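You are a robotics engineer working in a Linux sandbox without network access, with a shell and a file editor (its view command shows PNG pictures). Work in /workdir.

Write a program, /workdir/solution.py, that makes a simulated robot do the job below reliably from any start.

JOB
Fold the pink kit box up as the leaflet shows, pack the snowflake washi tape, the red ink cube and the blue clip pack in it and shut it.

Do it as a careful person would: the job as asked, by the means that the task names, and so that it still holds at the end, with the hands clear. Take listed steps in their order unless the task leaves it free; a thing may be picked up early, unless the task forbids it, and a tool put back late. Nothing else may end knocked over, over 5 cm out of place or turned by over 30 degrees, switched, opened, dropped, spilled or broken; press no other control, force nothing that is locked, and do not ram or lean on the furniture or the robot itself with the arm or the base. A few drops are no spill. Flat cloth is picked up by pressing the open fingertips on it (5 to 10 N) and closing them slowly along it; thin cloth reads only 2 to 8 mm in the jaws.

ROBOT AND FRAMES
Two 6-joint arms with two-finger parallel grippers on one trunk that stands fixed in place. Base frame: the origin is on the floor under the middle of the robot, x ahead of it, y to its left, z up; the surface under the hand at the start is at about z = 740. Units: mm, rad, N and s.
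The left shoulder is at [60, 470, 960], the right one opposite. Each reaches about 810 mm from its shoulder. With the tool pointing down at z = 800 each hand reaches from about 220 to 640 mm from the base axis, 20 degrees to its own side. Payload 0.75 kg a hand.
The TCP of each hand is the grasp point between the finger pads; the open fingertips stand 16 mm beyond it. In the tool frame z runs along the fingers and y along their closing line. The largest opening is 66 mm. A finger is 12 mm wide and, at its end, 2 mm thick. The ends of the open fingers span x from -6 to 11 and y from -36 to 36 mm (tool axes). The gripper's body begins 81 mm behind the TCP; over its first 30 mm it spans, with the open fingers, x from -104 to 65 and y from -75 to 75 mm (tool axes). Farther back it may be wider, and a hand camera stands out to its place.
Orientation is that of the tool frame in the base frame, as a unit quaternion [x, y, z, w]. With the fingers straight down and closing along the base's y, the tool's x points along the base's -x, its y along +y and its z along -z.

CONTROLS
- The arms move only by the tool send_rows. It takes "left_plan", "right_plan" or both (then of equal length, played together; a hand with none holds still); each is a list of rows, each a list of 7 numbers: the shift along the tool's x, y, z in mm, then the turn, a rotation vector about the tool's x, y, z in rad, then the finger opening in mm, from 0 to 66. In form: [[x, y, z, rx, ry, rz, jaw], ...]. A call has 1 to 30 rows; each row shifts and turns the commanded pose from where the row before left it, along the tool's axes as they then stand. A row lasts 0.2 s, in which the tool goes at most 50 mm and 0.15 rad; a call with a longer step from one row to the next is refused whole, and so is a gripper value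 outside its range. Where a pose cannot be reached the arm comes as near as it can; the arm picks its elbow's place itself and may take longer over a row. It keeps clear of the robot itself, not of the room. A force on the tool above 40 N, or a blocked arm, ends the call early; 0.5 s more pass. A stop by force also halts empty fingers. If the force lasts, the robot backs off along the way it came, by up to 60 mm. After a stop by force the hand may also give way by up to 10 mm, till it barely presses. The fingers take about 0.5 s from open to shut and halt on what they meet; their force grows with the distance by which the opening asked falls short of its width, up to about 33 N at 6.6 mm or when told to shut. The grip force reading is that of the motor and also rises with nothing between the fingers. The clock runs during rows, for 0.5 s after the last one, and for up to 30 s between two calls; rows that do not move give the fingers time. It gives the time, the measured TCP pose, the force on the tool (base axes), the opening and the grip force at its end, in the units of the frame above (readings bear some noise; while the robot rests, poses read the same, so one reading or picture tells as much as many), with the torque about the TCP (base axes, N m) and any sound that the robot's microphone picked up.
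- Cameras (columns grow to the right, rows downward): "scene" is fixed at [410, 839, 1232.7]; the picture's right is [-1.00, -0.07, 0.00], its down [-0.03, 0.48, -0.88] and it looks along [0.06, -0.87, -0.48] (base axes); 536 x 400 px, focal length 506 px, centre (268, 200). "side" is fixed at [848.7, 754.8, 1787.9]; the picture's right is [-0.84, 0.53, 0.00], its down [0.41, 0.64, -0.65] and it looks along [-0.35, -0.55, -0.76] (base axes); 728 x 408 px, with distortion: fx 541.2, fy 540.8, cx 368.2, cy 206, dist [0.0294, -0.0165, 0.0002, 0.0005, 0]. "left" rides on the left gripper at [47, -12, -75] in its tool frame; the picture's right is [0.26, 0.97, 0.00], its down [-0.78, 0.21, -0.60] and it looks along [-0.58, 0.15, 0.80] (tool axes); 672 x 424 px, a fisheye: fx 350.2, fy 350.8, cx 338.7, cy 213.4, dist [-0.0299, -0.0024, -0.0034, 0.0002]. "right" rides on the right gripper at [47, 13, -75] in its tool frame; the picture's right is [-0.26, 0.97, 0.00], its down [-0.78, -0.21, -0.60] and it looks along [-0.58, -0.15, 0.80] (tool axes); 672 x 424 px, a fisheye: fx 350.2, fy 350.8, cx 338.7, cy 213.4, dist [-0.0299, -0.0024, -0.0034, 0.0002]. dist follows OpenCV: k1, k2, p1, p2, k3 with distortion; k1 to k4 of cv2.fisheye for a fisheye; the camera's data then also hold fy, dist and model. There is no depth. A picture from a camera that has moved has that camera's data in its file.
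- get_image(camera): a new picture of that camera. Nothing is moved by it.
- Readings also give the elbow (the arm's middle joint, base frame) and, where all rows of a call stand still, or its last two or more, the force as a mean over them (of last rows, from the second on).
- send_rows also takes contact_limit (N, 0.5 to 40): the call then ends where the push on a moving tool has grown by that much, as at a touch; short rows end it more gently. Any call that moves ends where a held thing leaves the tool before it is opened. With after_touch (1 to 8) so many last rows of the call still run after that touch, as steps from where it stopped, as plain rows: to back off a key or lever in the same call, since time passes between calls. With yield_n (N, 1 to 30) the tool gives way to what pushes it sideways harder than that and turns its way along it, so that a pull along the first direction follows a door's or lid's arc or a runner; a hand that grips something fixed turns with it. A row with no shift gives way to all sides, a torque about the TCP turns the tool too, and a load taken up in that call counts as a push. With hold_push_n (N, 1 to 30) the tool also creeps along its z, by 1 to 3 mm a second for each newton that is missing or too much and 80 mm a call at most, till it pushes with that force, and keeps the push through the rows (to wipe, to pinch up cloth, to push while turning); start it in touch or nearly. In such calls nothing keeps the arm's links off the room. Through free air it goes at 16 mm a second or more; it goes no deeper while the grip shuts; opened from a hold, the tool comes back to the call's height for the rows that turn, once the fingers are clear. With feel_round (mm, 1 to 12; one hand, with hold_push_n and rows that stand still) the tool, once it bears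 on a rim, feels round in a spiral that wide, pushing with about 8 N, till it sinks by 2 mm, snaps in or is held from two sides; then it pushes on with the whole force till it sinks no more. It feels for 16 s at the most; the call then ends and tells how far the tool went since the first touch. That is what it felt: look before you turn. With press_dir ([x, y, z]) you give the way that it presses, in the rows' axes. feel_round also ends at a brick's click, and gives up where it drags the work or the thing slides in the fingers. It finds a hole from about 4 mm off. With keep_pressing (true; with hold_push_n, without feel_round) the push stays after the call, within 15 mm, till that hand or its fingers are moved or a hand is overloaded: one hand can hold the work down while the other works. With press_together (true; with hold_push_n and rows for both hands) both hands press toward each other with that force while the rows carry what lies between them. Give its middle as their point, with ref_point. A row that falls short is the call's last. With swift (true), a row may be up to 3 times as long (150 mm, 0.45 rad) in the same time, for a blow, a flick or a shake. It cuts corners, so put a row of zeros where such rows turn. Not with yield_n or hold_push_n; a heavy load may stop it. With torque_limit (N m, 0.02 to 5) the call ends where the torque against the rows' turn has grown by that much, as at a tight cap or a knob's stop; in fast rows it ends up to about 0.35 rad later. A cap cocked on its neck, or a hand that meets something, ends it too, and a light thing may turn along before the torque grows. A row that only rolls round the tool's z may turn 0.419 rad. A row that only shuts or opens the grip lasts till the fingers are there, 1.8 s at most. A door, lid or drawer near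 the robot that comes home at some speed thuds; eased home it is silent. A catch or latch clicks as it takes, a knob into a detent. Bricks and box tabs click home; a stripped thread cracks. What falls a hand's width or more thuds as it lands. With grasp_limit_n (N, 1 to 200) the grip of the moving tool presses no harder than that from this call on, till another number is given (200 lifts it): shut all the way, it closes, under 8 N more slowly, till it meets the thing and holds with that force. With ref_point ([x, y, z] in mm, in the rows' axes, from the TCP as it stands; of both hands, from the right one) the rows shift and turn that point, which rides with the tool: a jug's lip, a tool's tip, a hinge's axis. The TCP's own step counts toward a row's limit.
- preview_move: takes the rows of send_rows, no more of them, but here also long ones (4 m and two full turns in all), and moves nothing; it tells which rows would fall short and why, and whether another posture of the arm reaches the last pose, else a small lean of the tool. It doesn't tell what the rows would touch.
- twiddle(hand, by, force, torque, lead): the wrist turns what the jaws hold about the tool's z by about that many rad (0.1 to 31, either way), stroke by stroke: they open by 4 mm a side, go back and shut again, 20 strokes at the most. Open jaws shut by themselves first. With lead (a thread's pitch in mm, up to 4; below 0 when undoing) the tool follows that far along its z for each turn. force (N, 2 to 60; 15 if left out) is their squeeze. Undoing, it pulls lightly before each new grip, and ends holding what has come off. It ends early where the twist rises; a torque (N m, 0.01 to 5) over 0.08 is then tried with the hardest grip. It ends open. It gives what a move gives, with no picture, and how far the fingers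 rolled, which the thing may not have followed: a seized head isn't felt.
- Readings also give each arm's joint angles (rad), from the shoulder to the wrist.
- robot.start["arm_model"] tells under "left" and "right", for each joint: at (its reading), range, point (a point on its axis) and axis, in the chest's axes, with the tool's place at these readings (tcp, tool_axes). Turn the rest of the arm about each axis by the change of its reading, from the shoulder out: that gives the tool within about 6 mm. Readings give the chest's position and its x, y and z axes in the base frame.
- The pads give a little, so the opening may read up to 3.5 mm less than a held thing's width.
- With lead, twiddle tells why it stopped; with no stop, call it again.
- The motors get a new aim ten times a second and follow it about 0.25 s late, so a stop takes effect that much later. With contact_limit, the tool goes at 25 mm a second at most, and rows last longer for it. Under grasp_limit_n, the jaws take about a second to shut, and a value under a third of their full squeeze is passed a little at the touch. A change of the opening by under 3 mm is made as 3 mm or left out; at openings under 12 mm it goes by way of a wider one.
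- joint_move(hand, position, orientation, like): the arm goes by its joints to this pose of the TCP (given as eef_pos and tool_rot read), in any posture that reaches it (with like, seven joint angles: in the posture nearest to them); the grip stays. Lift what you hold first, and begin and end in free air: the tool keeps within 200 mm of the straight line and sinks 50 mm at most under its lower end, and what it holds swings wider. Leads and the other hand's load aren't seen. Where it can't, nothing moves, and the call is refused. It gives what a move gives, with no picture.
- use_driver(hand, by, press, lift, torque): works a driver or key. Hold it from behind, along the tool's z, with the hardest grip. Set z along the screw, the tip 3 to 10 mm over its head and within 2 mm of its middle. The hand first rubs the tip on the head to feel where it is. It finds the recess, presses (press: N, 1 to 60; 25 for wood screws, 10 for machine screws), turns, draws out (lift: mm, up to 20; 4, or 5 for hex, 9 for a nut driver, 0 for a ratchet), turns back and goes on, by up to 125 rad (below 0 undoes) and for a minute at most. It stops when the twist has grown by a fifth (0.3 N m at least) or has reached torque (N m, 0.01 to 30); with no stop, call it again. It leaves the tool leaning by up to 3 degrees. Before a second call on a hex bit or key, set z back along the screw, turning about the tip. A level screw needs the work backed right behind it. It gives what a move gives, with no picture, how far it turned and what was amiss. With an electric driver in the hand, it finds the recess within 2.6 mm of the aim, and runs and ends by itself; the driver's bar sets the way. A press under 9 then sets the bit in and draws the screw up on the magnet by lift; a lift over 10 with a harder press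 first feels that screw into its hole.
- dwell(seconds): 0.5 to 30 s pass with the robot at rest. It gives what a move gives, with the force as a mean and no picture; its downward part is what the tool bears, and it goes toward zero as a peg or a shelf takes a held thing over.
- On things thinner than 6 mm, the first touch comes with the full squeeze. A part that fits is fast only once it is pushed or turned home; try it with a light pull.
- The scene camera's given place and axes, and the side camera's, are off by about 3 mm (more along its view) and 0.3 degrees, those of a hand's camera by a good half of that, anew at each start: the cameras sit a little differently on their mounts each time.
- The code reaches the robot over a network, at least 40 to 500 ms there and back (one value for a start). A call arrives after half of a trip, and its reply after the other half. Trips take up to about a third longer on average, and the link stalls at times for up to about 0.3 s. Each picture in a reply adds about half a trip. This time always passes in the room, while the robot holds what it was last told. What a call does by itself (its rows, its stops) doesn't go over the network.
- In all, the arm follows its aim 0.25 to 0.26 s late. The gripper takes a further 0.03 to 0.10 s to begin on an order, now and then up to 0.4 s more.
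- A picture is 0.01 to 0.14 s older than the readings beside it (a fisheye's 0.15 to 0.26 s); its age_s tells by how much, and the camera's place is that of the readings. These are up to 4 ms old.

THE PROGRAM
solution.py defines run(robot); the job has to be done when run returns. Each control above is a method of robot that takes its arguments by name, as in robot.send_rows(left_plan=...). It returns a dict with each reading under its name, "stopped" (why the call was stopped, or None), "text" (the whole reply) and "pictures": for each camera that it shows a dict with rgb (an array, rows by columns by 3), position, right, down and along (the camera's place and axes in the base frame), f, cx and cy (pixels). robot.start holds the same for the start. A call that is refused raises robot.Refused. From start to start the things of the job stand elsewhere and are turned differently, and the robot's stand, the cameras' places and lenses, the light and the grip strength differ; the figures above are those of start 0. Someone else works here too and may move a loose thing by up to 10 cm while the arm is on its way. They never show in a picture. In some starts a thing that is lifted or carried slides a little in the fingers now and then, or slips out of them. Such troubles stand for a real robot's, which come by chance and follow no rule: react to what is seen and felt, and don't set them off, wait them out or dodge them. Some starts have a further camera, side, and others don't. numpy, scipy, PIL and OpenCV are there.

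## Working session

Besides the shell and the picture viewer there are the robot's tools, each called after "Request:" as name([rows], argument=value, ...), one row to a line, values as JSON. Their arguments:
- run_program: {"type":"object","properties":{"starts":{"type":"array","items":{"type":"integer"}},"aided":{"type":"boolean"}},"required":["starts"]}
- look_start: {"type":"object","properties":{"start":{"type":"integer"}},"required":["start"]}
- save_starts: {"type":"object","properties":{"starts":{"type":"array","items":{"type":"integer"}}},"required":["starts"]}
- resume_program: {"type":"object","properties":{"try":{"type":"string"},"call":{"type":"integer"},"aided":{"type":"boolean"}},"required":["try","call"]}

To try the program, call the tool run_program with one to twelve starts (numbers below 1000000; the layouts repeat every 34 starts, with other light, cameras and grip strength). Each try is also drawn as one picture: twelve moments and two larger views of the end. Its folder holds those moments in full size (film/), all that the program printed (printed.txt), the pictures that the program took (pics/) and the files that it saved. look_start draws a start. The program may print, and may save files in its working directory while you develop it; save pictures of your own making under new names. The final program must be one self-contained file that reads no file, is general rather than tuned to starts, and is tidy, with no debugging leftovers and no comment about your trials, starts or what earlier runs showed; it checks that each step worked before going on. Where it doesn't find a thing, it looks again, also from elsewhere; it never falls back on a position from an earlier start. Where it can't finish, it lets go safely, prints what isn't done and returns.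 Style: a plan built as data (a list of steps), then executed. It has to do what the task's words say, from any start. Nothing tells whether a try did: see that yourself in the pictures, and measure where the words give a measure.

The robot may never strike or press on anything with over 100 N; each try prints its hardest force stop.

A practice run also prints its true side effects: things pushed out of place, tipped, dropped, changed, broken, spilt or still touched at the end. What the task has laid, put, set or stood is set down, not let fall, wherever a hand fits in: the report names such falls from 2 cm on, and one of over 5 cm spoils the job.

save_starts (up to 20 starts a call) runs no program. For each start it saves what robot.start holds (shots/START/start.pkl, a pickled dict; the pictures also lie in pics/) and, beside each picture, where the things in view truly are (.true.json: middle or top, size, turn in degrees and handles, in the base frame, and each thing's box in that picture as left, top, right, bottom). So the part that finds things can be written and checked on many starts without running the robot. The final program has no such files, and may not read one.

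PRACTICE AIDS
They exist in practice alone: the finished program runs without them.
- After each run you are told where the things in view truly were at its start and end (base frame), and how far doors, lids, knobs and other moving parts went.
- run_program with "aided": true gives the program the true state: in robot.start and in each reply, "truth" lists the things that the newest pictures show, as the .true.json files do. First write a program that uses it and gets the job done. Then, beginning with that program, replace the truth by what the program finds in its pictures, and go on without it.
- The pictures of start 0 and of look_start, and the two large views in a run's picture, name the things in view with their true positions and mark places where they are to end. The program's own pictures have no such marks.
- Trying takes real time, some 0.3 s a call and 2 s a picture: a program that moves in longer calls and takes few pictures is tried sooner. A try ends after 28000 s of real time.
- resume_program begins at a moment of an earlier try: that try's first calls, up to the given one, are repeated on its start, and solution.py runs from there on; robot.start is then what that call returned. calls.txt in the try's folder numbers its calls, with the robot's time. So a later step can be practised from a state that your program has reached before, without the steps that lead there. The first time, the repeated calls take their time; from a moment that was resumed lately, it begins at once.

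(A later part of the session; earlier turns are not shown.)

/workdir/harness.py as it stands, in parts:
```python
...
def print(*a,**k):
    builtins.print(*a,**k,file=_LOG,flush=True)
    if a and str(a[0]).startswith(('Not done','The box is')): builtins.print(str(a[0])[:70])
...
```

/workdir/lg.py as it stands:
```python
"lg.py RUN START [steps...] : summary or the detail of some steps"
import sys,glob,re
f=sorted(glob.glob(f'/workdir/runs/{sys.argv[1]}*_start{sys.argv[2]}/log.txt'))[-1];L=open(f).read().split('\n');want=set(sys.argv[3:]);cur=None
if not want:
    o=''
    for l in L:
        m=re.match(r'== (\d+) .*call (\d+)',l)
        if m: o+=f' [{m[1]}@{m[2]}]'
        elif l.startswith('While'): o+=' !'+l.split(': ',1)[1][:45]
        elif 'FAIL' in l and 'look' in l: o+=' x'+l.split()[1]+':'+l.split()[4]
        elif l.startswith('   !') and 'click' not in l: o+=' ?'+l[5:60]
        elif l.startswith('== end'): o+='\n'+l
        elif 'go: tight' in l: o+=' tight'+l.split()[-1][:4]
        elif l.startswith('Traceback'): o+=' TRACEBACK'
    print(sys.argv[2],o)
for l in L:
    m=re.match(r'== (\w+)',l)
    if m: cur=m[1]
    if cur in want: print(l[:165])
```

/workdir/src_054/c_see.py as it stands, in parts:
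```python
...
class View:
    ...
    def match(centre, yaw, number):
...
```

```bash
cd /workdir && python lg.py 054 50 24 | cut -c1-190 | sed -n 1,70p; python lg.py 054 46 18 | cut -c1-170 | sed -n 1,60p
```

```text
== 24 shut the lid: call 763 t 1622 real 1503
   MISCHIEF box 24 [64.7 43.1 -0. ]
   look 766 right ok 89/93 s1 [-5.4  2.6  0. ] 
768 carry_tra:1259 r 358,17,2 bw=21 iw=90 |@-0,-63,30 e -0,1,-1 F 0,-0,3 o8.5
769 carry_tra:1261 r 422,61,-1  |@62,-21,31 e -2,2,-1 F -2,-4,-0 o8.5
772 moved 422,61,-1 
   look 774 right FAIL 8/121 s4 [-68.6 -40.5   3.5] 
   look 776 right FAIL 0/123 s0 [-68.6 -40.5   3.5] 
While trying to shut the lid: the box is not where it was
   look 781 scene ok 191/206 s1 [-1.   0.1  0.3] 
   look 781 side ok 339/365 s1 [-0.7 -2.  -0. ] 
   look 783 left ok 222/262 s2 [-3.5 -1.   0.2] 
   look 786 right ok 88/92 s1 [-3.8  1.3  0.4] 
788 carry_tra:1259 r 422,60,-1 lbe=85 wt=90 iw=91 |@-1,-63,30 e -1,-0,-1 F 0,-0,3 o8.5
789 carry_tra:1261 r 346,63,1  |@-75,-63,30 e 3,-1,-1 F 0,-1,3 o8.5
   look 792 right ok 272/317 s1 [-2.9 -0.6  0.4] 
   plan -1 left ('back wall', 1, 0)
   look 795 left ok 36/39 s1 [-2.  -1.8 -0.4] 
799 press_dow:1093 r 346,63,1 wt=91 iw=88 |@-2,-43,50 e -2,1,-0 F -1,-3,16 o19.6
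   look 800 left ok 37/41 s0 [-2.2 -2.  -0.6] 
802 swing_lid:1576 l 346,63,1 lbe=89 bw=78 lid=44 rbe=89 |@-0,65,72 e -0,-6,10 F -6,7,18 o53.8
   ! 803 stops so far: 1, the hardest at 42 N | stopped in row 6 (left hand): the force on the tool passed its limit at 42 N (the readings are from after the stop); 
803 swing_lid:1576 l 348,52,0 bw=80 |@3,52,73 e 0,0,0 F 1,-1,-0 o55.8
While trying to shut the lid: the move was stopped: stopped in row 6 (left hand): the force on the tool passed its limit at 42 N (the readings are from after the sto
   re-anchor guessed [ 0.4 -3.6  5.6 -1.1 -5.4 -0.9] [-0.9  1.2 -0.8]
   re-anchor guessed [-12.2  22.8   3.5  -8.3 -10.5 -13.3] [  3.   -6.4 -15.2]
   go: tight -21.4712239374807
   look 813 scene ok 158/163 s1 [ 1.8 -4.8  0.5] flap=58/62
   look 813 side ok 359/368 s1 [-0.6 -2.2  0.2] 
   look 815 left ok 253/272 s9 [-2.9  1.6  0.1] 
   look 821 left ok 199/200 s4 [-3.2  2.   0.1] bw=46/41 lid=28/35
   look 821 left ok 239/274 s6 [-3.2  0.7  0.2] 
   look 821 left ok 196/210 s1 [-3.6  0.9  0.3] 
   look 824 right ok 91/95 s1 [-2.8  0.8  0.2] 
826 carry_tra:1259 r 350,28,0 lbe=86 bw=39 iw=89 lid=34 rbe=85 |@3,-59,32 e 3,5,0 F 0,-0,2 o8.5
827 carry_tra:1261 r 342,65,1 z2 t0  |@-5,-23,33 e 2,3,1 F -2,-5,-1 o8.5
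   look 830 right ok 183/263 s3 [-2.5  1.2  0.2] 
   plan 13 left ('back wall', 1, 0)
   look 833 left ok 35/37 s1 [-1.8  2.5  0.2] 
837 press_dow:1093 r 342,65,1 iw=88 |@1,-44,50 e 1,0,0 F 0,-3,15 o19.4
   look 838 left ok 34/37 s0 [-2.   2.9  0.2] 
840 swing_lid:1576 l 342,65,1 lbe=89 bw=77 lid=44 rbe=89 |@-3,70,62 e -3,-2,0 F -2,3,1 o55.7
841 swing_lid:1576 l 342,65,1 bw=86 lid=54 |@-2,52,56 e -2,-1,-1 F -2,3,2 o55.8
842 swing_lid:1576 l 342,65,1 lbe=90 bw=90 lid=59 rbe=90 |@-2,47,55 e -2,0,-2 F -1,2,-1 o55.7
845 tuck_flap:1600 l 342,63,1 lid=62 |@-1,45,55 e -1,-1,0 F -0,1,-0 o55.8
847 tuck_flap:1603 r 343,63,0 bw=88 lid=66 flap=113 |@1,-51,72 e 1,-2,0 F -1,-5,1 o0.0
848 tuck_flap:1606 l 343,63,0 lid=69 flap=117 |@-2,41,55 e -2,-3,3 F -2,5,2 o55.6
849 tuck_flap:1606 l 343,63,0 bw=89 lid=73 flap=122 |@-2,40,52 e -2,-4,2 F -3,5,5 o56.2
850 tuck_flap:1606 l 343,63,0 lid=77 flap=116 |@-2,39,49 e -2,-4,3 F -3,5,5 o55.9
851 tuck_flap:1608 l 343,63,0 bw=87 lid=82 flap=93 |@-2,41,46 e -2,-3,1 F -2,2,2 o55.9
852 tuck_flap:1609 r 343,63,0 lid=83 |@0,-87,96 e 0,0,-1 F 2,1,-2 o0.0
853 tuck_flap:1610 l 343,63,0 lid=88 flap=90 |@-2,41,42 e -2,-2,1 F -1,2,2 o56.0
854 lower_lid:1624 l 343,63,0 lid=92 flap=88 |@-2,41,40 e -2,-2,1 F -2,1,3 o56.0
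855 shut_lid:1633 r 343,63,0  |@-1,-30,62 e -1,1,1 F -2,-2,2 o20.0
856 shut_lid:1634 r 343,63,0  |@-2,-31,56 e -2,1,-0 F -2,0,2 o20.0
   look 864 right ok 217/235 s4 [-2.   1.6  0.8] flap=66/87
864 -> done 343,62,0 
== 18 fold the left lid wing: call 516 t 1099 real 983
   MISCHIEF box 18 [70.4 50.2 -0.3]
   look 521 right ok 79/92 s0 [9.4 1.7 0.5] 
523 carry_tra:1259 r 345,14,2 z14 t12 wt=87 bw=46 lid=30 |@-1,-62,32 e -0,1,0 F -0,0,5 o8.5
524 carry_tra:1261 r 416,61,-14 z14 t12  |@54,-15,32 e -1,-1,0 F -3,-4,2 o8.5
527 moved 416,58,-14 wt=86 bw=41 lid=29
   look 529 right FAIL 0/136 s0 [-61.4 -47.6  16.2] bw=48/41
   look 531 right FAIL 0/99 s0 [-61.4 -47.6  16.2] bw=48/41
While trying to fold the left lid wing: the box is not where it was
   look 536 scene FAIL 126/227 s4 [12.   6.  -3.8] bw=48/41
   look 536 side FAIL 3/72 s0 [12.   6.  -3.8] bw=48/41
   look 538 left FAIL 140/239 s1 [12.   6.  -3.8] bw=48/41
   look 540 left ok 198/329 s2 [6.4 4.  0.4] bw=47/41
   look 542 left ok 74/120 s1 [8.5 2.6 0.2] bw=47/41
544 carry_tra:1259 l 416,58,-14 iw=94 |@-2,-62,29 e -2,1,-3 F -2,1,3 o8.5
545 carry_tra:1261 l 332,59,1  |@-66,-80,29 e -1,1,-2 F 2,-1,4 o8.5
   look 548 left ok 169/273 s1 [7.4 3.9 0.8] bw=47/42
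   plan 24 left ('left lid wing', 1, 30)
   look 550 left ok 104/123 s1 [9.1 4.8 0.8] bw=47/42
554 press_dow:1093 r 332,59,1 fw=90 wt=88 iw=92 |@-2,-42,52 e -2,2,1 F -3,-2,16 o19.4
   look 555 left ok 86/103 s0 [9.5 4.5 1. ] bw=47/42
557 turn_roun:1458 l 332,59,1 ls=89 wt=88 iw=91 bw=37 rs=89 rbe=85 lid=32 |@-103,115,127 e 1,-0,-1 F -1,0,1 o0.0
While trying to fold the left lid wing: the fingers do not hold the card
   look 565 scene ok 162/163 s1 [5.9 4.  0.6] 
   look 565 side FAIL 1/17 s0 [5.9 4.  0.6] 
   look 567 left ok 261/270 s1 [8.5 1.8 0.7] 
   look 573 left ok 247/251 s2 [8.3 2.6 0.7] llw=61/1
   look 573 left ok 234/261 s1 [7.7 2.  0.7] llw=61/1
   look 573 left ok 216/233 s1 [8.  2.3 0.7] llw=61/1
   plan 26 left ('left lid wing', 1, 30)
   look 575 left ok 159/186 s1 [8.1 3.5 0.8] llw=61/1
579 press_dow:1093 r 332,58,1  |@-0,-43,51 e -0,1,-1 F 0,-0,15 o19.8
   look 580 left ok 147/165 s1 [8.3 4.  0.7] llw=61/1
582 turn_roun:1458 l 332,58,1  |@-87,114,126 e 1,3,-2 F -1,1,1 o0.0
While trying to fold the left lid wing: the fingers do not hold the card
   look 590 scene ok 161/163 s0 [ 6.8 -3.3  0.4] 
   look 590 side FAIL 0/8 s0 [ 6.8 -3.3  0.4] 
   look 592 left ok 252/271 s1 [8.  0.4 0.6] llw=4/1
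   look 598 left ok 256/271 s2 [8.  1.5 0.6] 
   look 598 left ok 259/266 s0 [8.  1.5 0.6] 
   look 598 left ok 222/233 s1 [8.2 1.9 0.6] 
   plan 17 left ('left lid wing', 1, 30)
   look 600 left ok 121/132 s0 [8.7 2.7 0.7] 
604 press_dow:1093 r 332,59,1  |@-0,-43,52 e -0,1,-0 F 1,-1,16 o20.2
   look 605 left ok 103/119 s0 [9.  3.  0.9] 
607 turn_roun:1458 l 332,59,1 llw=2 lid=30 |@-101,138,118 e 3,-0,0 F -1,3,-0 o1.8
609 turn_roun:1460 l 332,59,2 bw=36 llw=156 lid=32 flap=-16 |@-46,126,122 e -4,-1,0 F -1,1,2 o2.0
611 turn_roun:1463 l 332,59,2 bw=40 llw=96 lid=30 flap=-2 |@-69,108,130 e -0,0,1 F 2,-3,0 o1.8
   look 615 left ok 290/323 s2 [9.2 3.  0.6] 
   look 618 right ok 151/178 s0 [9.4 2.7 0.7] 
618 -> done 331,58,1 fw=89 llw=92
```

```bash
cd /workdir && grep -h "carry_tra" runs/05[1234]*/log.txt | grep -E " z[0-9]+ t" | cut -c1-150 | head -20; echo; grep -c carry_tra runs/054*/log.txt | head -3; python - <<'P'
import glob,re,numpy as np
rows=[]
for f in sorted(glob.glob('/workdir/runs/05[1234]*/log.txt')):
    cur=None;prev=''
    for l in open(f):
        m=re.match(r'== (\d+)',l)
        if m: cur=m[1]
        if re.search(r' (swing_lid|tuck_flap):\d+ l ',l):
            m=re.search(r' e (\S+) F (\S+) o(\S+)',l);e=np.array(m[1].split(','),float);F=np.array(m[2].split(','),float)
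            if np.linalg.norm(F)>9.5: print(f.split('/')[3],cur,l.strip()[:140])
P
```

```text
351 carry_tra:1222 r 357,13,1 z2 t0  |@4,-67,31 e -2,-0,-1 F -2,-2,0 o8.4
475 carry_tra:1222 r 354,17,2 z2 t0  |@15,-114,30 e 0,1,-1 F 1,1,0 o8.5
530 carry_tra:1222 r 357,16,3 z2 t0 bw=33 |@13,-111,30 e 0,-0,-1 F 1,0,0 o8.7
627 carry_tra:1226 r 347,60,2 z3 t0  |@26,-62,31 e -1,-1,-1 F -2,-3,0 o8.6
705 carry_tra:1224 r 363,15,3 z13 t11 lbe=85 bw=30 wt=93 lid=28 |@-1,-62,31 e -1,1,-0 F 1,-1,2 o8.8
706 carry_tra:1226 r 426,87,8 z13 t10  |@71,6,30 e -2,-0,-1 F -3,-4,1 o8.6
731 carry_tra:1224 r 427,87,8 z5 t4 wt=93 |@-4,-63,27 e -4,0,-4 F 1,-0,1 o10.3
732 carry_tra:1226 r 364,10,1 z7 t5  |@-88,-127,27 e -3,-2,-4 F 1,1,-1 o9.7
536 carry_tra:1226 r 419,21,-11 z3 t0  |@62,-104,31 e 1,-1,-1 F -0,-1,0 o8.6
557 carry_tra:1226 r 339,61,2 z4 t0  |@-75,-40,31 e -1,-1,-0 F 1,-0,0 o8.6
743 carry_tra:1226 r 334,61,2 z2 t1  |@-90,-46,30 e 0,-1,-2 F -1,-1,1 o8.5
413 carry_tra:1226 r 432,-29,16 z3 t0  |@88,-113,29 e -1,-3,-3 F -3,-2,1 o8.4
595 carry_tra:1226 r 342,60,2 z2 t0  |@39,-62,31 e 1,-2,-1 F -1,-3,-0 o8.4
557 carry_tra:1226 r 351,-82,-14 z5 t1 bw=47 |@-29,-159,30 e 1,-1,-2 F 1,1,-1 o8.4
425 carry_tra:1224 r 350,25,5 z12 t10 bw=-1 wt=83 iw=97 |@-1,-63,31 e -1,0,-1 F -1,-2,2 o8.6
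426 carry_tra:1226 r 418,90,-1 z13 t11  |@65,-3,31 e -2,0,-0 F -3,-4,1 o8.6
446 carry_tra:1224 r 418,93,-1 z12 t10 bw=-1 wt=85 |@-3,-63,30 e -3,1,-1 F -1,-0,5 o8.6
447 carry_tra:1226 r 361,19,2 z13 t11 iw=96 |@-56,-138,31 e -1,3,-1 F 1,1,5 o8.6
580 carry_tra:1226 l 342,62,2 z2 t0  |@-8,-140,31 e -1,2,-1 F -1,4,0 o8.6
608 carry_tra:1251 r 311,28,19 z2 t0  |@-23,-44,33 e 1,0,1 F 0,-1,0 o8.6

runs/054_start39/log.txt:10
runs/054_start40/log.txt:12
runs/054_start42/log.txt:12
054_start47 24 824 tuck_flap:1606 l 337,50,1 flap=122 lid=75 |@-1,40,49 e -1,-4,3 F -4,6,7 o56.5
054_start50 24 802 swing_lid:1576 l 346,63,1 lbe=89 bw=78 lid=44 rbe=89 |@-0,65,72 e -0,-6,10 F -6,7,18 o53.8
```

```bash
cd /workdir && python lg.py 054 46 17 | cut -c1-170; python lg.py 054 50 20 | cut -c1-170; ls runs/054_start46/ | grep -E "05(0|1|2)"
```

```text
== 17 fold the back wall up: call 490 t 1031 real 931
   look 493 right ok 76/73 s1 [9.3 2.7 1. ] wt=89/80 iw=90/100
495 carry_tra:1259 r 386,-101,12 iw=101 |@-0,-65,30 e 0,-2,-2 F 0,-1,5 o8.4
496 carry_tra:1261 r 346,10,2  |@-26,53,30 e -1,0,-2 F -4,-4,1 o8.4
   look 499 right ok 126/130 s1 [8.2 3.4 0.2] wt=89/80 iw=90/99
   plan -5 left ('back wall', 1, 0)
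   look 502 left ok 62/65 s2 [ 7.6  0.  -0.1] wt=89/80 iw=90/99
   look 506 left ok 59/67 s0 [ 7.4 -0.4 -0.2] wt=89/82 iw=90/97
508 swing_lid:1576 l 346,10,2 wt=84 iw=96 lbe=89 bw=84 rbe=89 lid=15 |@-3,85,66 e -3,-1,-0 F -2,3,1 o55.9
509 swing_lid:1576 l 346,10,2 lbe=90 bw=91 rbe=90 lid=48 |@-2,57,53 e -2,3,-3 F -2,5,3 o55.9
510 swing_lid:1576 l 346,10,2 lid=61 |@-0,49,54 e -0,3,-3 F 0,3,-0 o56.0
512 leave_lid:1585 l 346,9,2 wt=86 iw=93 lbe=86 rbe=86 lid=32 |@2,213,111 e 2,-1,-1 F 2,-1,-3 o56.0
   look 516 right ok 143/154 s2 [8.6 1.4 0.2] 
516 -> done 346,9,2 bw=48
== 20 fold the lid flap: call 657 t 1408 real 1311
   plan 30 left ('lid flap', 1, 0)
   look 660 left ok 159/163 s1 [-4.5 -0.   0.5] 
664 press_dow:1093 r 342,65,3  |@-2,-43,51 e -2,1,0 F -1,-4,17 o20.2
   look 665 left ok 154/163 s0 [-4.1  0.6  0.5] 
667 fold_flap:1505 l 342,65,3 flap=2 |@1,135,168 e 1,1,-1 F 0,1,1 o1.8
668 fold_flap:1507 l 342,65,3 lid=27 flap=101 |@-1,195,102 e -1,-1,-1 F -0,2,0 o1.8
670 fold_flap:1511 l 342,65,3 lid=32 flap=56 |@-1,128,158 e -1,-1,-3 F -1,3,-0 o39.8
   MISCHIEF stop in fold_flap 1512
While trying to fold the lid flap: mischief
   look 678 scene ok 158/168 s2 [0.1 1.3 0.2] bw=37/33 lid=27/32 flap=79/56
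   look 678 side ok 285/347 s1 [-0.1 -1.5  0.3] lid=27/32 flap=72/56
   look 680 left ok 246/274 s2 [-2.8 -1.8  0.6] 
   look 686 left ok 176/241 s3 [-3.4 -0.9  0.6] lid=40/32 flap=2/56
   look 686 left ok 199/278 s2 [-3.6 -1.   0.6] lid=42/32 flap=2/56
   look 686 left ok 209/235 s1 [-4.2 -0.7  0.7] lid=42/32 flap=2/56
   plan 30 left ('lid flap', 1, 0)
   look 688 left ok 108/162 s0 [-4.8  0.3  1. ] lid=42/32 flap=2/56
692 press_dow:1093 r 342,66,3 bw=33 iw=88 rbe=85 |@-1,-43,50 e -1,2,0 F -2,-7,19 o20.5
   look 693 left ok 105/162 s0 [-4.8  0.6  0.9] lid=42/32 flap=2/56
695 fold_flap:1505 l 342,66,3 lid=67 flap=0 |@1,149,158 e 1,1,-1 F 1,2,4 o1.9
696 fold_flap:1507 l 342,67,4 bw=9 wt=92 lid=22 flap=108 |@-2,196,94 e -2,-3,-1 F -0,-1,1 o1.9
698 fold_flap:1511 l 342,67,4 lid=34 flap=64 |@0,142,151 e 0,1,-1 F -1,2,0 o39.8
   look 704 right ok 198/206 s4 [-3.9  0.2  0.1] 
704 -> done 342,67,4 bw=22 flap=62
look_0502_left.pkl
look_0529_right.pkl
ov_0051_board.jpg
ov_0051_cube.jpg
ov_0051_pack.jpg
ov_0051_tape.jpg
ov_0502_left.jpg
ov_0506_left.jpg
ov_0516_right.jpg
ov_0521_right.jpg
ov_0529_right.jpg
```

```bash
cd /workdir && python lg.py 054 42 23 | cut -c1-170; python - <<'P'
import glob,re,numpy as np
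# natural moves of goods / board: truth position changes between spots
for f in sorted(glob.glob('/workdir/runs/05[1234]*/log.txt')):
    for l in open(f):
        if l.startswith('   spot') and 'FAIL' in l: print(f.split('/')[3],l.strip()[:120])
P
```

```text
== 23 pack the ink cube: call 613 t 1462 real 1301
   MISCHIEF box 23 [69.4 12.8 -0.2]
   look 616 right ok 67/81 s0 [-3.   1.4  0.7] 
618 carry_tra:1259 r 357,13,2 iw=90 rbe=85 |@-1,-64,29 e -1,-1,-3 F 1,1,6 o8.5
619 carry_tra:1261 r 427,24,-10  |@57,-54,30 e 1,-2,-2 F -3,-3,-0 o8.5
622 moved 427,24,-10 wt=89 bw=31
   spot 624 right board ok 0.82 [ -2.    1.8 180.3] [402, -327, 744]
   spot 624 right ink cube ok 0.85 [ -1.    1.8 178.4] [410, -310, 757]
   plan 13 [  3.1  60.   -1.  -14. ]
   spot 626 right ink cube ok 0.37 [ -1.    1.8 269.4] [410, -310, 757]
629 pick:1851 r 427,24,-10  |@36,-323,12 e -3,1,-1 F -1,0,2 o33.6
630 pick:1852 r 427,24,-10  |@38,-322,69 e -1,2,-1 F 1,0,-2 o33.6
631 pack:1891 r 427,24,-10  |@24,27,70 e 0,-3,-0 F -4,-5,-0 o33.6
   look 632 right FAIL 1/56 s0 [-72.7 -10.3  12.8] 
633 box_below:1878 r 427,24,-10  |@25,12,101 e 2,-2,-0 F 4,4,-1 o33.6
   look 634 right FAIL 0/72 s0 [-72.7 -10.3  12.8] 
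635 box_below:1878 r 427,24,-10  |@25,-5,132 e 3,-3,-0 F 3,5,0 o33.6
   look 636 right FAIL 3/91 s0 [-72.7 -10.3  12.8] 
While trying to pack the ink cube: the box is not where it was
637 back_off:1911 r 427,24,-10  |@25,-5,133 e 2,-3,0 F 4,5,-1 o33.6
638 lower:1863 r 427,24,-10  |@40,-326,30 e 1,-2,2 F 0,-0,0 o33.6
639 lower:1864 r 427,24,-10  |@39,-326,14 e 0,-2,1 F 1,0,1 o33.6
640 let_go:1868 r 427,24,-10  |@39,-325,13 e -0,-1,0 F 1,1,1 o60.3
641 let_go:1870 r 427,24,-10  |@39,-327,71 e 0,-3,1 F -1,1,-2 o60.3
   look 645 scene ok 344/374 s1 [1.5 3.1 0.5] 
   look 645 side ok 156/165 s1 [2.3 2.5 0.4] 
   look 647 left ok 211/245 s2 [-0.2  0.9  0.2] 
   look 650 right ok 72/83 s0 [-2.   0.2  0. ] 
652 carry_tra:1259 r 427,24,-10  |@2,-64,29 e 1,-1,-2 F -0,1,4 o8.5
653 carry_tra:1261 r 356,12,2 iw=91 |@-54,-86,30 e 3,-1,-2 F 1,2,7 o8.5
   look 656 right ok 244/270 s1 [-2.3  0.7  0.2] 
   spot 659 right board ok 0.83 [ -2.    1.8 180.3] [402, -327, 744]
   spot 659 right ink cube ok 0.83 [  0.    2.  269.4] [413, -314, 757]
   plan 13 [  1.6  60.   -1.  -14. ]
   spot 661 right ink cube ok 0.36 [ -1.    2.  269.4] [413, -314, 757]
664 pick:1851 r 356,12,2  |@44,-326,12 e -2,0,-1 F 1,1,2 o0.0
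665 pick:1852 r 356,12,2  |@45,-326,70 e -0,0,-0 F 0,-0,-2 o0.0
While trying to pack the ink cube: the ink cube is not in the fingers
   look 670 scene ok 281/310 s0 [-0.6  3.2  0.4] 
   look 670 side ok 69/82 s1 [0.3 1.4 0.4] 
   look 672 left ok 266/301 s1 [-1.2  0.9  0.4] 
   spot 675 right board ok 0.84 [ -2.    1.8 180.3] [402, -327, 744]
   spot 675 right ink cube ok 0.83 [  0.8   1.2 179.4] [444, -371, 757]
   plan 13 [  3.1  60.   -1.  -14. ]
   spot 677 right ink cube ok 0.35 [ -0.2   1.2 179.4] [444, -371, 757]
680 pick:1851 r 356,12,2  |@71,-386,11 e -2,-0,-2 F -0,-1,3 o33.6
681 pick:1852 r 356,12,2  |@74,-386,71 e 1,0,1 F 0,-1,-2 o33.6
682 pack:1891 r 356,12,2  |@24,28,68 e 0,-1,-2 F -3,-5,0 o33.6
   look 683 right ok 54/57 s0 [-1.2  2.1  0.4] 
684 lower:1863 r 356,12,2  |@24,28,21 e 0,-1,-3 F 0,-1,1 o33.6
685 lower:1864 r 356,12,2  |@24,28,7 e 0,-1,-1 F -0,1,1 o33.6
686 let_go:1868 r 356,12,2  |@24,29,7 e 0,-1,-1 F -1,1,1 o41.4
687 let_go:1870 r 356,12,2  |@26,28,69 e 2,-1,-1 F 0,0,-2 o41.4
   spot 689 right ink cube ok 0.93 [ -1.5   1.  271.4] [380, 41, 752]
689 -> done 356,12,2 
051_start15 spot 37 right washi tape FAIL 0.32 [ 487.  -239.2    0. ] [484, -230, 757]
051_start15 spot 37 right clip pack FAIL 0.00 [ 349.  -310.2    0.4] [348, -304, 757]
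051_start15 spot 46 right washi tape FAIL 0.32 [ 487.  -261.6    0. ] [484, -250, 757]
051_start15 spot 46 right clip pack FAIL 0.00 [ 349.  -332.6    0.4] [349, -324, 757]
051_start15 spot 483 right washi tape FAIL 0.33 [ 491.  -255.6    0. ] [484, -250, 757]
051_start15 spot 483 right ink cube FAIL 0.17 [ 435.  -308.6    2.4] [431, -312, 757]
051_start16 spot 488 right clip pack FAIL 0.10 [ 441.  -280.5    3. ] [440, -282, 757]
051_start16 spot 488 right ink cube FAIL 0.12 [ 394.  -271.5    1.6] [393, -272, 757]
051_start17 spot 38 right ink cube FAIL 0.00 [ 350.  -337.3    0. ] [354, -337, 757]
051_start17 spot 554 right ink cube FAIL 0.15 [ 350.  -337.3    0. ] [354, -337, 757]
051_start18 spot 26 right clip pack FAIL 0.21 None [322, -85, 757]
051_start18 spot 41 right ink cube FAIL 0.31 [ 386.  -320.2    1.2] [381, -321, 757]
051_start18 spot 468 right ink cube FAIL 0.28 [ 386.  -320.2    1.2] [381, -321, 757]
051_start19 spot 464 right ink cube FAIL 0.21 [ 407.  -294.9    3. ] [405, -301, 757]
051_start20 spot 38 right ink cube FAIL 0.11 [ 358.  -331.6    3.1] [357, -334, 757]
051_start20 spot 476 right ink cube FAIL 0.13 [ 358.  -331.6    3.1] [357, -334, 757]
051_start21 spot 499 right clip pack FAIL 0.26 [ 449.  -280.8    0.9] [446, -283, 757]
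051_start21 spot 499 right ink cube FAIL 0.14 [ 397.  -341.8    1.2] [394, -343, 757]
051_start22 spot 483 right washi tape FAIL 0.29 [ 437.  -253.6    0. ] [435, -253, 757]
051_start22 spot 483 right ink cube FAIL 0.12 [ 456.  -330.6    0.2] [454, -330, 757]
051_start22 spot 517 right ink cube FAIL 0.29 [ 455.  -330.6    1.8] [454, -330, 757]
051_start22 spot 519 right ink cube FAIL 0.23 [ 455.  -330.6    1.8] [454, -330, 757]
051_start33 spot 39 right ink cube FAIL 0.05 [ 482.  -296.1    2.8] [487, -292, 757]
051_start33 spot 48 right ink cube FAIL 0.22 [ 482.  -347.6    2.8] [487, -343, 757]
051_start33 spot 487 right ink cube FAIL 0.14 [ 484.  -345.6    2.8] [487, -343, 757]
051_start4 spot 26 right washi tape FAIL 0.27 None [349, -119, 757]
051_start4 spot 40 right clip pack FAIL 0.31 [ 317.  -397.2    1.2] [325, -394, 757]
051_start4 spot 40 right ink cube FAIL 0.10 [ 344.  -322.2    3.1] [348, -319, 757]
051_start4 spot 480 right ink cube FAIL 0.00 [ 346.  -320.2    3.1] [348, -319, 757]
051_start5 spot 578 right ink cube FAIL 0.19 [ 292.  -308.2    1.8] [289, -314, 757]
051_start9 spot 38 right board FAIL 0.30 [ 356.  -325.7    2.4] [363, -110, 744]
051_start9 spot 40 right board FAIL 0.31 [ 356.  -325.7    2.4] [363, -110, 744]
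051_start9 spot 535 right clip pack FAIL 0.18 [ 431.  -255.1    0.6] [430, -252, 757]
051_start9 spot 535 right ink cube FAIL 0.19 [ 362.  -291.1    0.8] [363, -288, 757]
052_start17 spot 40 right ink cube FAIL 0.13 [ 352.  -334.3    0. ] [354, -335, 757]
052_start17 spot 701 right ink cube FAIL 0.16 [ 350.  -334.3    0. ] [354, -335, 757]
052_start17 spot 820 right ink cube FAIL 0.00 [371.7  68.6   1.7] [405, -4, 771]
052_start23 spot 40 right washi tape FAIL 0.32 [ 377.  -258.6    0. ] [381, -257, 757]
052_start23 spot 666 right washi tape FAIL 0.32 [ 381.  -256.6    0. ] [381, -257, 757]
052_start23 spot 666 right ink cube FAIL 0.03 [ 365.  -331.6    2.9] [369, -334, 757]
052_start23 spot 685 right clip pack FAIL 0.00 [ 414.8 -428.4    1.5] [332, -405, 757]
052_start24 spot 38 right washi tape FAIL 0.31 [ 414.  -226.5    0. ] [408, -225, 757]
052_start24 spot 38 right clip pack FAIL 0.12 [ 410.  -383.5    1.4] [413, -381, 757]
052_start24 spot 38 right ink cube FAIL 0.16 [ 425.  -305.5    0.1] [422, -303, 757]
052_start24 spot 49 right washi tape FAIL 0.33 [ 414.  -249.8    0. ] [408, -247, 757]
052_start24 spot 49 right clip pack FAIL 0.28 [ 410.  -406.8    1.4] [414, -403, 757]
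052_start24 spot 49 right ink cube FAIL 0.13 [ 425.  -328.8    0.1] [423, -324, 757]
052_start24 spot 610 right ink cube FAIL 0.11 [ 429.  -326.8    0.1] [423, -324, 757]
052_start25 spot 40 right clip pack FAIL 0.28 [ 388.  -214.2    1.4] [391, -211, 757]
052_start25 spot 648 right ink cube FAIL 0.16 [ 381.  -280.2    3.1] [366, -318, 757]
052_start25 spot 702 right ink cube FAIL 0.24 [ 333.6 -297.6    2.5] [366, -318, 757]
052_start25 spot 704 right ink cube FAIL 0.19 [ 333.6 -297.6    2.5] [366, -318, 757]
052_start26 spot 610 right clip pack FAIL 0.21 [ 319.  -236.7    1.6] [316, -238, 757]
052_start26 spot 610 right ink cube FAIL 0.20 [ 312.  -314.7    1.8] [310, -316, 757]
052_start26 spot 654 right washi tape FAIL 0.17 [303.8  10.7   0. ] [303, 12, 752]
052_start27 spot 589 right ink cube FAIL 0.14 [ 424.  -267.1    0.1] [423, -269, 757]
052_start27 spot 646 right ink cube FAIL 0.15 [ 424.  -267.1    1.7] [423, -269, 757]
052_start28 spot 627 right clip pack FAIL 0.16 [ 432.  -281.6    0.4] [431, -283, 757]
052_start28 spot 627 right ink cube FAIL 0.16 [ 379.  -285.6    0.6] [378, -287, 757]
052_start28 spot 653 right clip pack FAIL 0.30 [ 422.6 -216.7    0.3] [431, -283, 757]
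052_start28 spot 686 right clip pack FAIL 0.16 None [432, -281, 757]
052_start28 spot 686 right ink cube FAIL 0.15 [ 378.  -284.6    2.2] [378, -287, 757]
052_start30 spot 26 right washi tape FAIL 0.23 None [432, -143, 757]
052_start30 spot 42 right clip pack FAIL 0.20 [ 407.  -395.2    1.3] [404, -395, 757]
052_start30 spot 42 right ink cube FAIL 0.16 [ 435.  -320.2    3.1] [429, -320, 757]
052_start30 spot 648 right ink cube FAIL 0.07 [ 437.  -316.2    3.1] [429, -320, 757]
052_start31 spot 611 right washi tape FAIL 0.30 [ 312.  -256.3    0. ] [313, -261, 757]
052_start31 spot 611 right ink cube FAIL 0.00 [ 339.  -331.3    0.3] [340, -336, 757]
052_start31 spot 706 right ink cube FAIL 0.07 None [338, -339, 757]
052_start32 spot 40 right ink cube FAIL 0.20 [ 397.  -311.3    2.9] [397, -311, 757]
053_start35 spot 642 right ink cube FAIL 0.12 [ 352.  -333.8    2.4] [353, -334, 757]
053_start36 spot 26 right clip pack FAIL 0.32 None [349, -58, 757]
053_start36 spot 624 right clip pack FAIL 0.26 [ 350.  -257.6    1.3] [349, -261, 757]
053_start36 spot 624 right ink cube FAIL 0.15 [ 323.  -332.6    3.1] [322, -335, 757]
053_start37 spot 588 right clip pack FAIL 0.16 [ 427.  -253.1    0.2] [427, -255, 757]
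053_start37 spot 588 right ink cube FAIL 0.17 [ 349.  -255.1    0.4] [349, -257, 757]
053_start37 spot 648 right clip pack FAIL 0.16 None [427, -256, 757]
053_start37 spot 648 right ink cube FAIL 0.18 [ 349.  -256.1    0.4] [349, -257, 757]
053_start38 spot 38 right clip pack FAIL 0.28 [ 317.  -392.2    1.2] [324, -391, 757]
053_start38 spot 38 right ink cube FAIL 0.15 [ 344.  -318.2    1.5] [347, -316, 757]
053_start38 spot 609 right ink cube FAIL 0.13 [ 344.  -316.2    1.5] [347, -316, 757]
053_start40 spot 681 right ink cube FAIL 0.12 [ 349.  -342.1    2.6] [351, -342, 757]
053_start41 spot 699 right clip pack FAIL 0.23 [ 390.  -250.6    1.6] [393, -254, 757]
053_start41 spot 699 right ink cube FAIL 0.14 [ 392.  -329.6    1.9] [395, -332, 757]
053_start41 spot 775 right ink cube FAIL 0.17 None [394, -334, 757]
053_start42 spot 39 right clip pack FAIL 0.23 [ 433.  -319.1    2. ] [440, -312, 757]
053_start42 spot 39 right ink cube FAIL 0.23 [ 408.  -244.1    2.2] [409, -237, 757]
053_start42 spot 51 right ink cube FAIL 0.19 [ 406.  -317.2    2.2] [408, -307, 757]
053_start44 spot 39 right ink cube FAIL 0.19 [ 393.  -293.6    0.4] [391, -280, 757]
053_start44 spot 50 right ink cube FAIL 0.18 [ 391.  -325.7    0.4] [391, -311, 757]
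053_start44 spot 696 right ink cube FAIL 0.17 [ 391.  -325.7    0.4] [391, -311, 757]
054_start39 spot 579 right ink cube FAIL 0.16 [ 294.  -336.9    0.3] [288, -340, 757]
054_start40 spot 604 right ink cube FAIL 0.11 [ 355.  -329.1    2.7] [353, -329, 757]
054_start40 spot 680 right ink cube FAIL 0.08 None [352, -331, 757]
054_start42 spot 39 right washi tape FAIL 0.20 [ 360.  -204.1    0. ] [357, -199, 757]
054_start42 spot 50 right ink cube FAIL 0.17 [ 409.  -313.2    0.7] [410, -310, 757]
054_start42 spot 581 right ink cube FAIL 0.17 [ 411.  -311.2    0.7] [410, -310, 757]
054_start43 spot 683 right clip pack FAIL 0.22 [ 429.  -282.7    0.6] [427, -278, 757]
054_start43 spot 683 right ink cube FAIL 0.22 [ 362.  -323.7    0.8] [360, -320, 757]
054_start45 spot 650 right clip pack FAIL 0.24 [ 386.  -251.3    1.4] [381, -252, 757]
054_start45 spot 650 right ink cube FAIL 0.14 [ 368.  -328.3    1.6] [363, -329, 757]
054_start46 spot 39 right clip pack FAIL 0.28 [ 373.  -292.9    0.6] [361, -292, 757]
054_start46 spot 691 right ink cube FAIL 0.20 [ 442.  -307.3    2.5] [433, -312, 757]
054_start47 spot 704 right clip pack FAIL 0.26 [ 459.  -242.8    1.2] [457, -249, 757]
054_start47 spot 704 right ink cube FAIL 0.14 [ 428.  -317.8    3. ] [426, -321, 757]
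054_start48 spot 39 right clip pack FAIL 0.10 [ 291.  -250.3    3.1] [299, -240, 757]
054_start48 spot 39 right ink cube FAIL 0.15 [ 370.  -256.3    1.8] [378, -266, 757]
054_start48 spot 585 right ink cube FAIL 0.28 [ 373.  -283.4    0.1] [379, -282, 757]
054_start49 spot 39 right washi tape FAIL 0.31 [ 487.  -231.2    0. ] [484, -221, 757]
054_start49 spot 39 right clip pack FAIL 0.00 [ 348.  -302.2    0.4] [347, -292, 757]
054_start49 spot 50 right ink cube FAIL 0.19 [ 436.  -328.1    2.4] [434, -328, 757]
054_start49 spot 552 right ink cube FAIL 0.19 [ 438.  -328.1    2.4] [434, -328, 757]
054_start50 spot 715 right clip pack FAIL 0.11 [ 459.  -308.8    2.8] [458, -312, 757]
054_start50 spot 715 right ink cube FAIL 0.14 [ 389.  -275.8    3. ] [389, -278, 757]
```

```bash
cd /workdir && ls runs/054_start42/pics | sed -n 1,5p; python - <<'P'
import cv2,glob,numpy as np
ims=[]
for r,c in (('054_start42',626),('054_start42',581),('054_start47',704),('054_start49',552),('054_start40',680),('051_start17',38)):
    f=sorted(glob.glob(f'/workdir/runs/{r}/pics/*{c}_right.png'));print(f)
    ims.append(cv2.imread(f[0]) if f else np.zeros((424,672,3),np.uint8))
im=np.vstack([np.hstack(ims[i:i+2]) for i in (0,2,4)]);cv2.imwrite('/workdir/v/a.png',im)
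P
```

```text
000_left.json
000_left.png
000_right.json
000_right.png
000_scene.json
['/workdir/runs/054_start42/pics/626_right.png']
[]
[]
[]
[]
['/workdir/runs/051_start17/pics/638_right.png']
```

View /workdir/v/a.png

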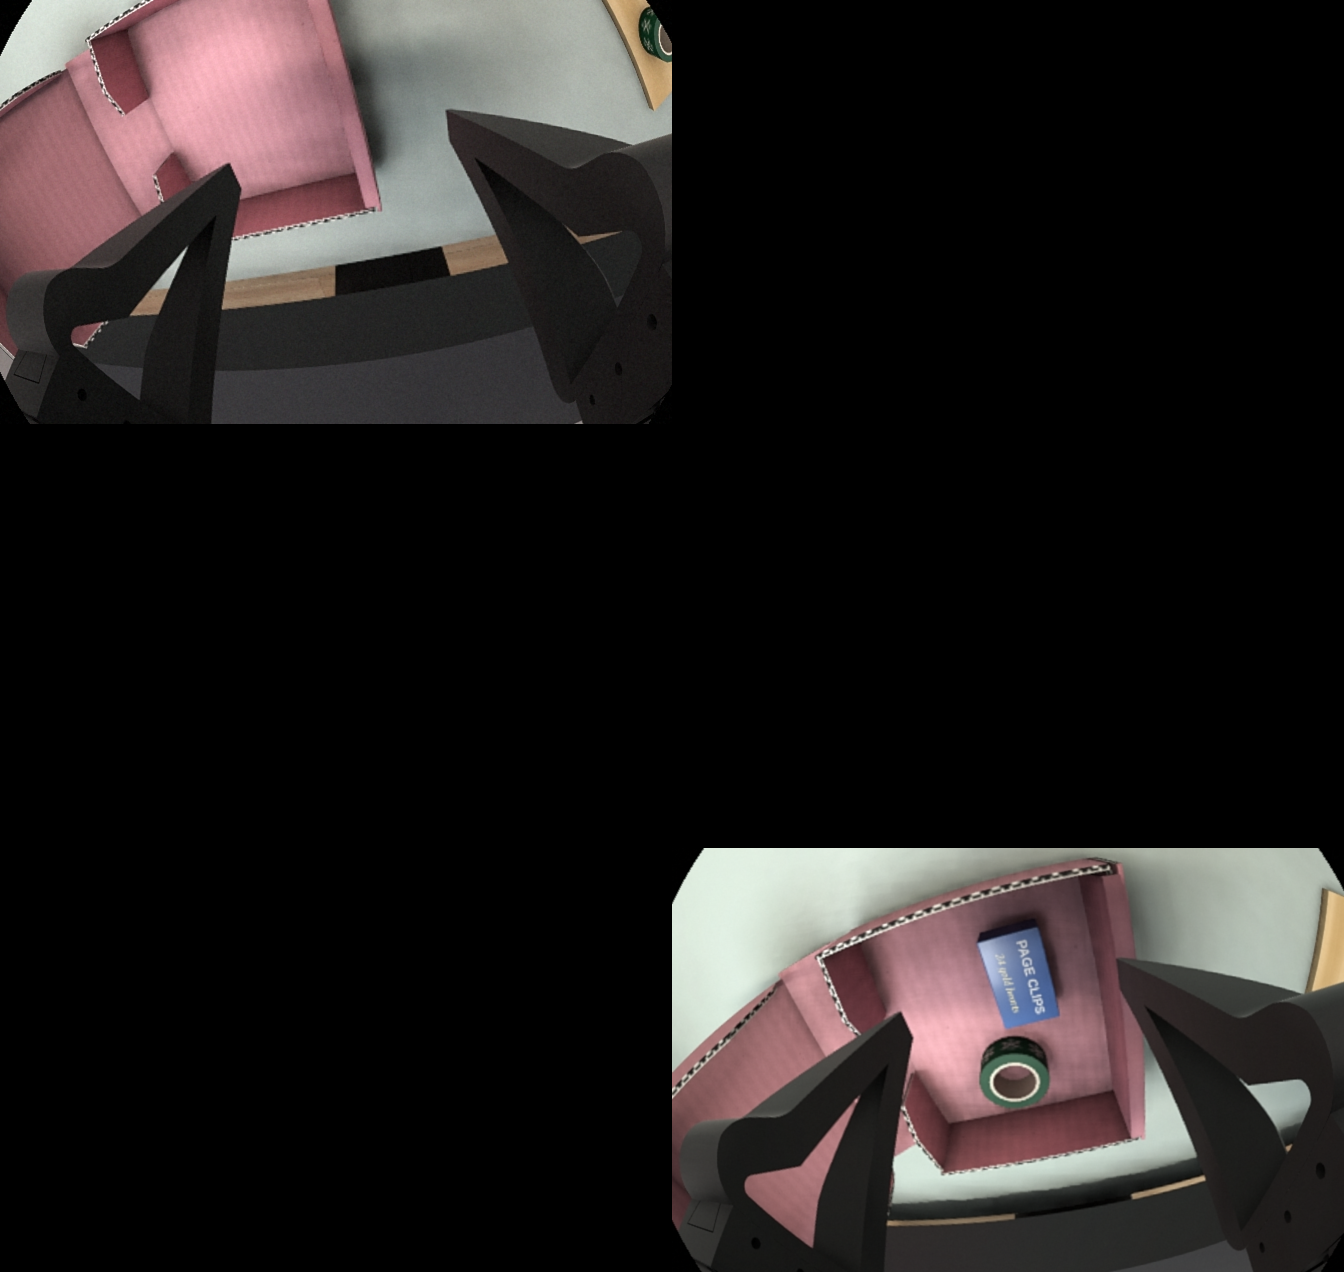

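```bash
cd /workdir && python - <<'P'
import cv2,glob,numpy as np
ims=[]
for r,c,n in (('054_start42',626,'cube'),('054_start42',581,'board'),('054_start47',704,'board'),('054_start49',552,'board'),('054_start40',680,'board'),('051_start17',38,'board')):
    f=sorted(glob.glob(f'/workdir/runs/{r}/ov_{c:04d}_{n}.jpg'))
    ims.append(cv2.imread(f[0]) if f else np.zeros((424,672,3),np.uint8))
im=np.vstack([np.hstack(ims[i:i+2]) for i in (0,2,4)]);cv2.imwrite('/workdir/v/a.png',im)
P
```

```text
(no output)
```

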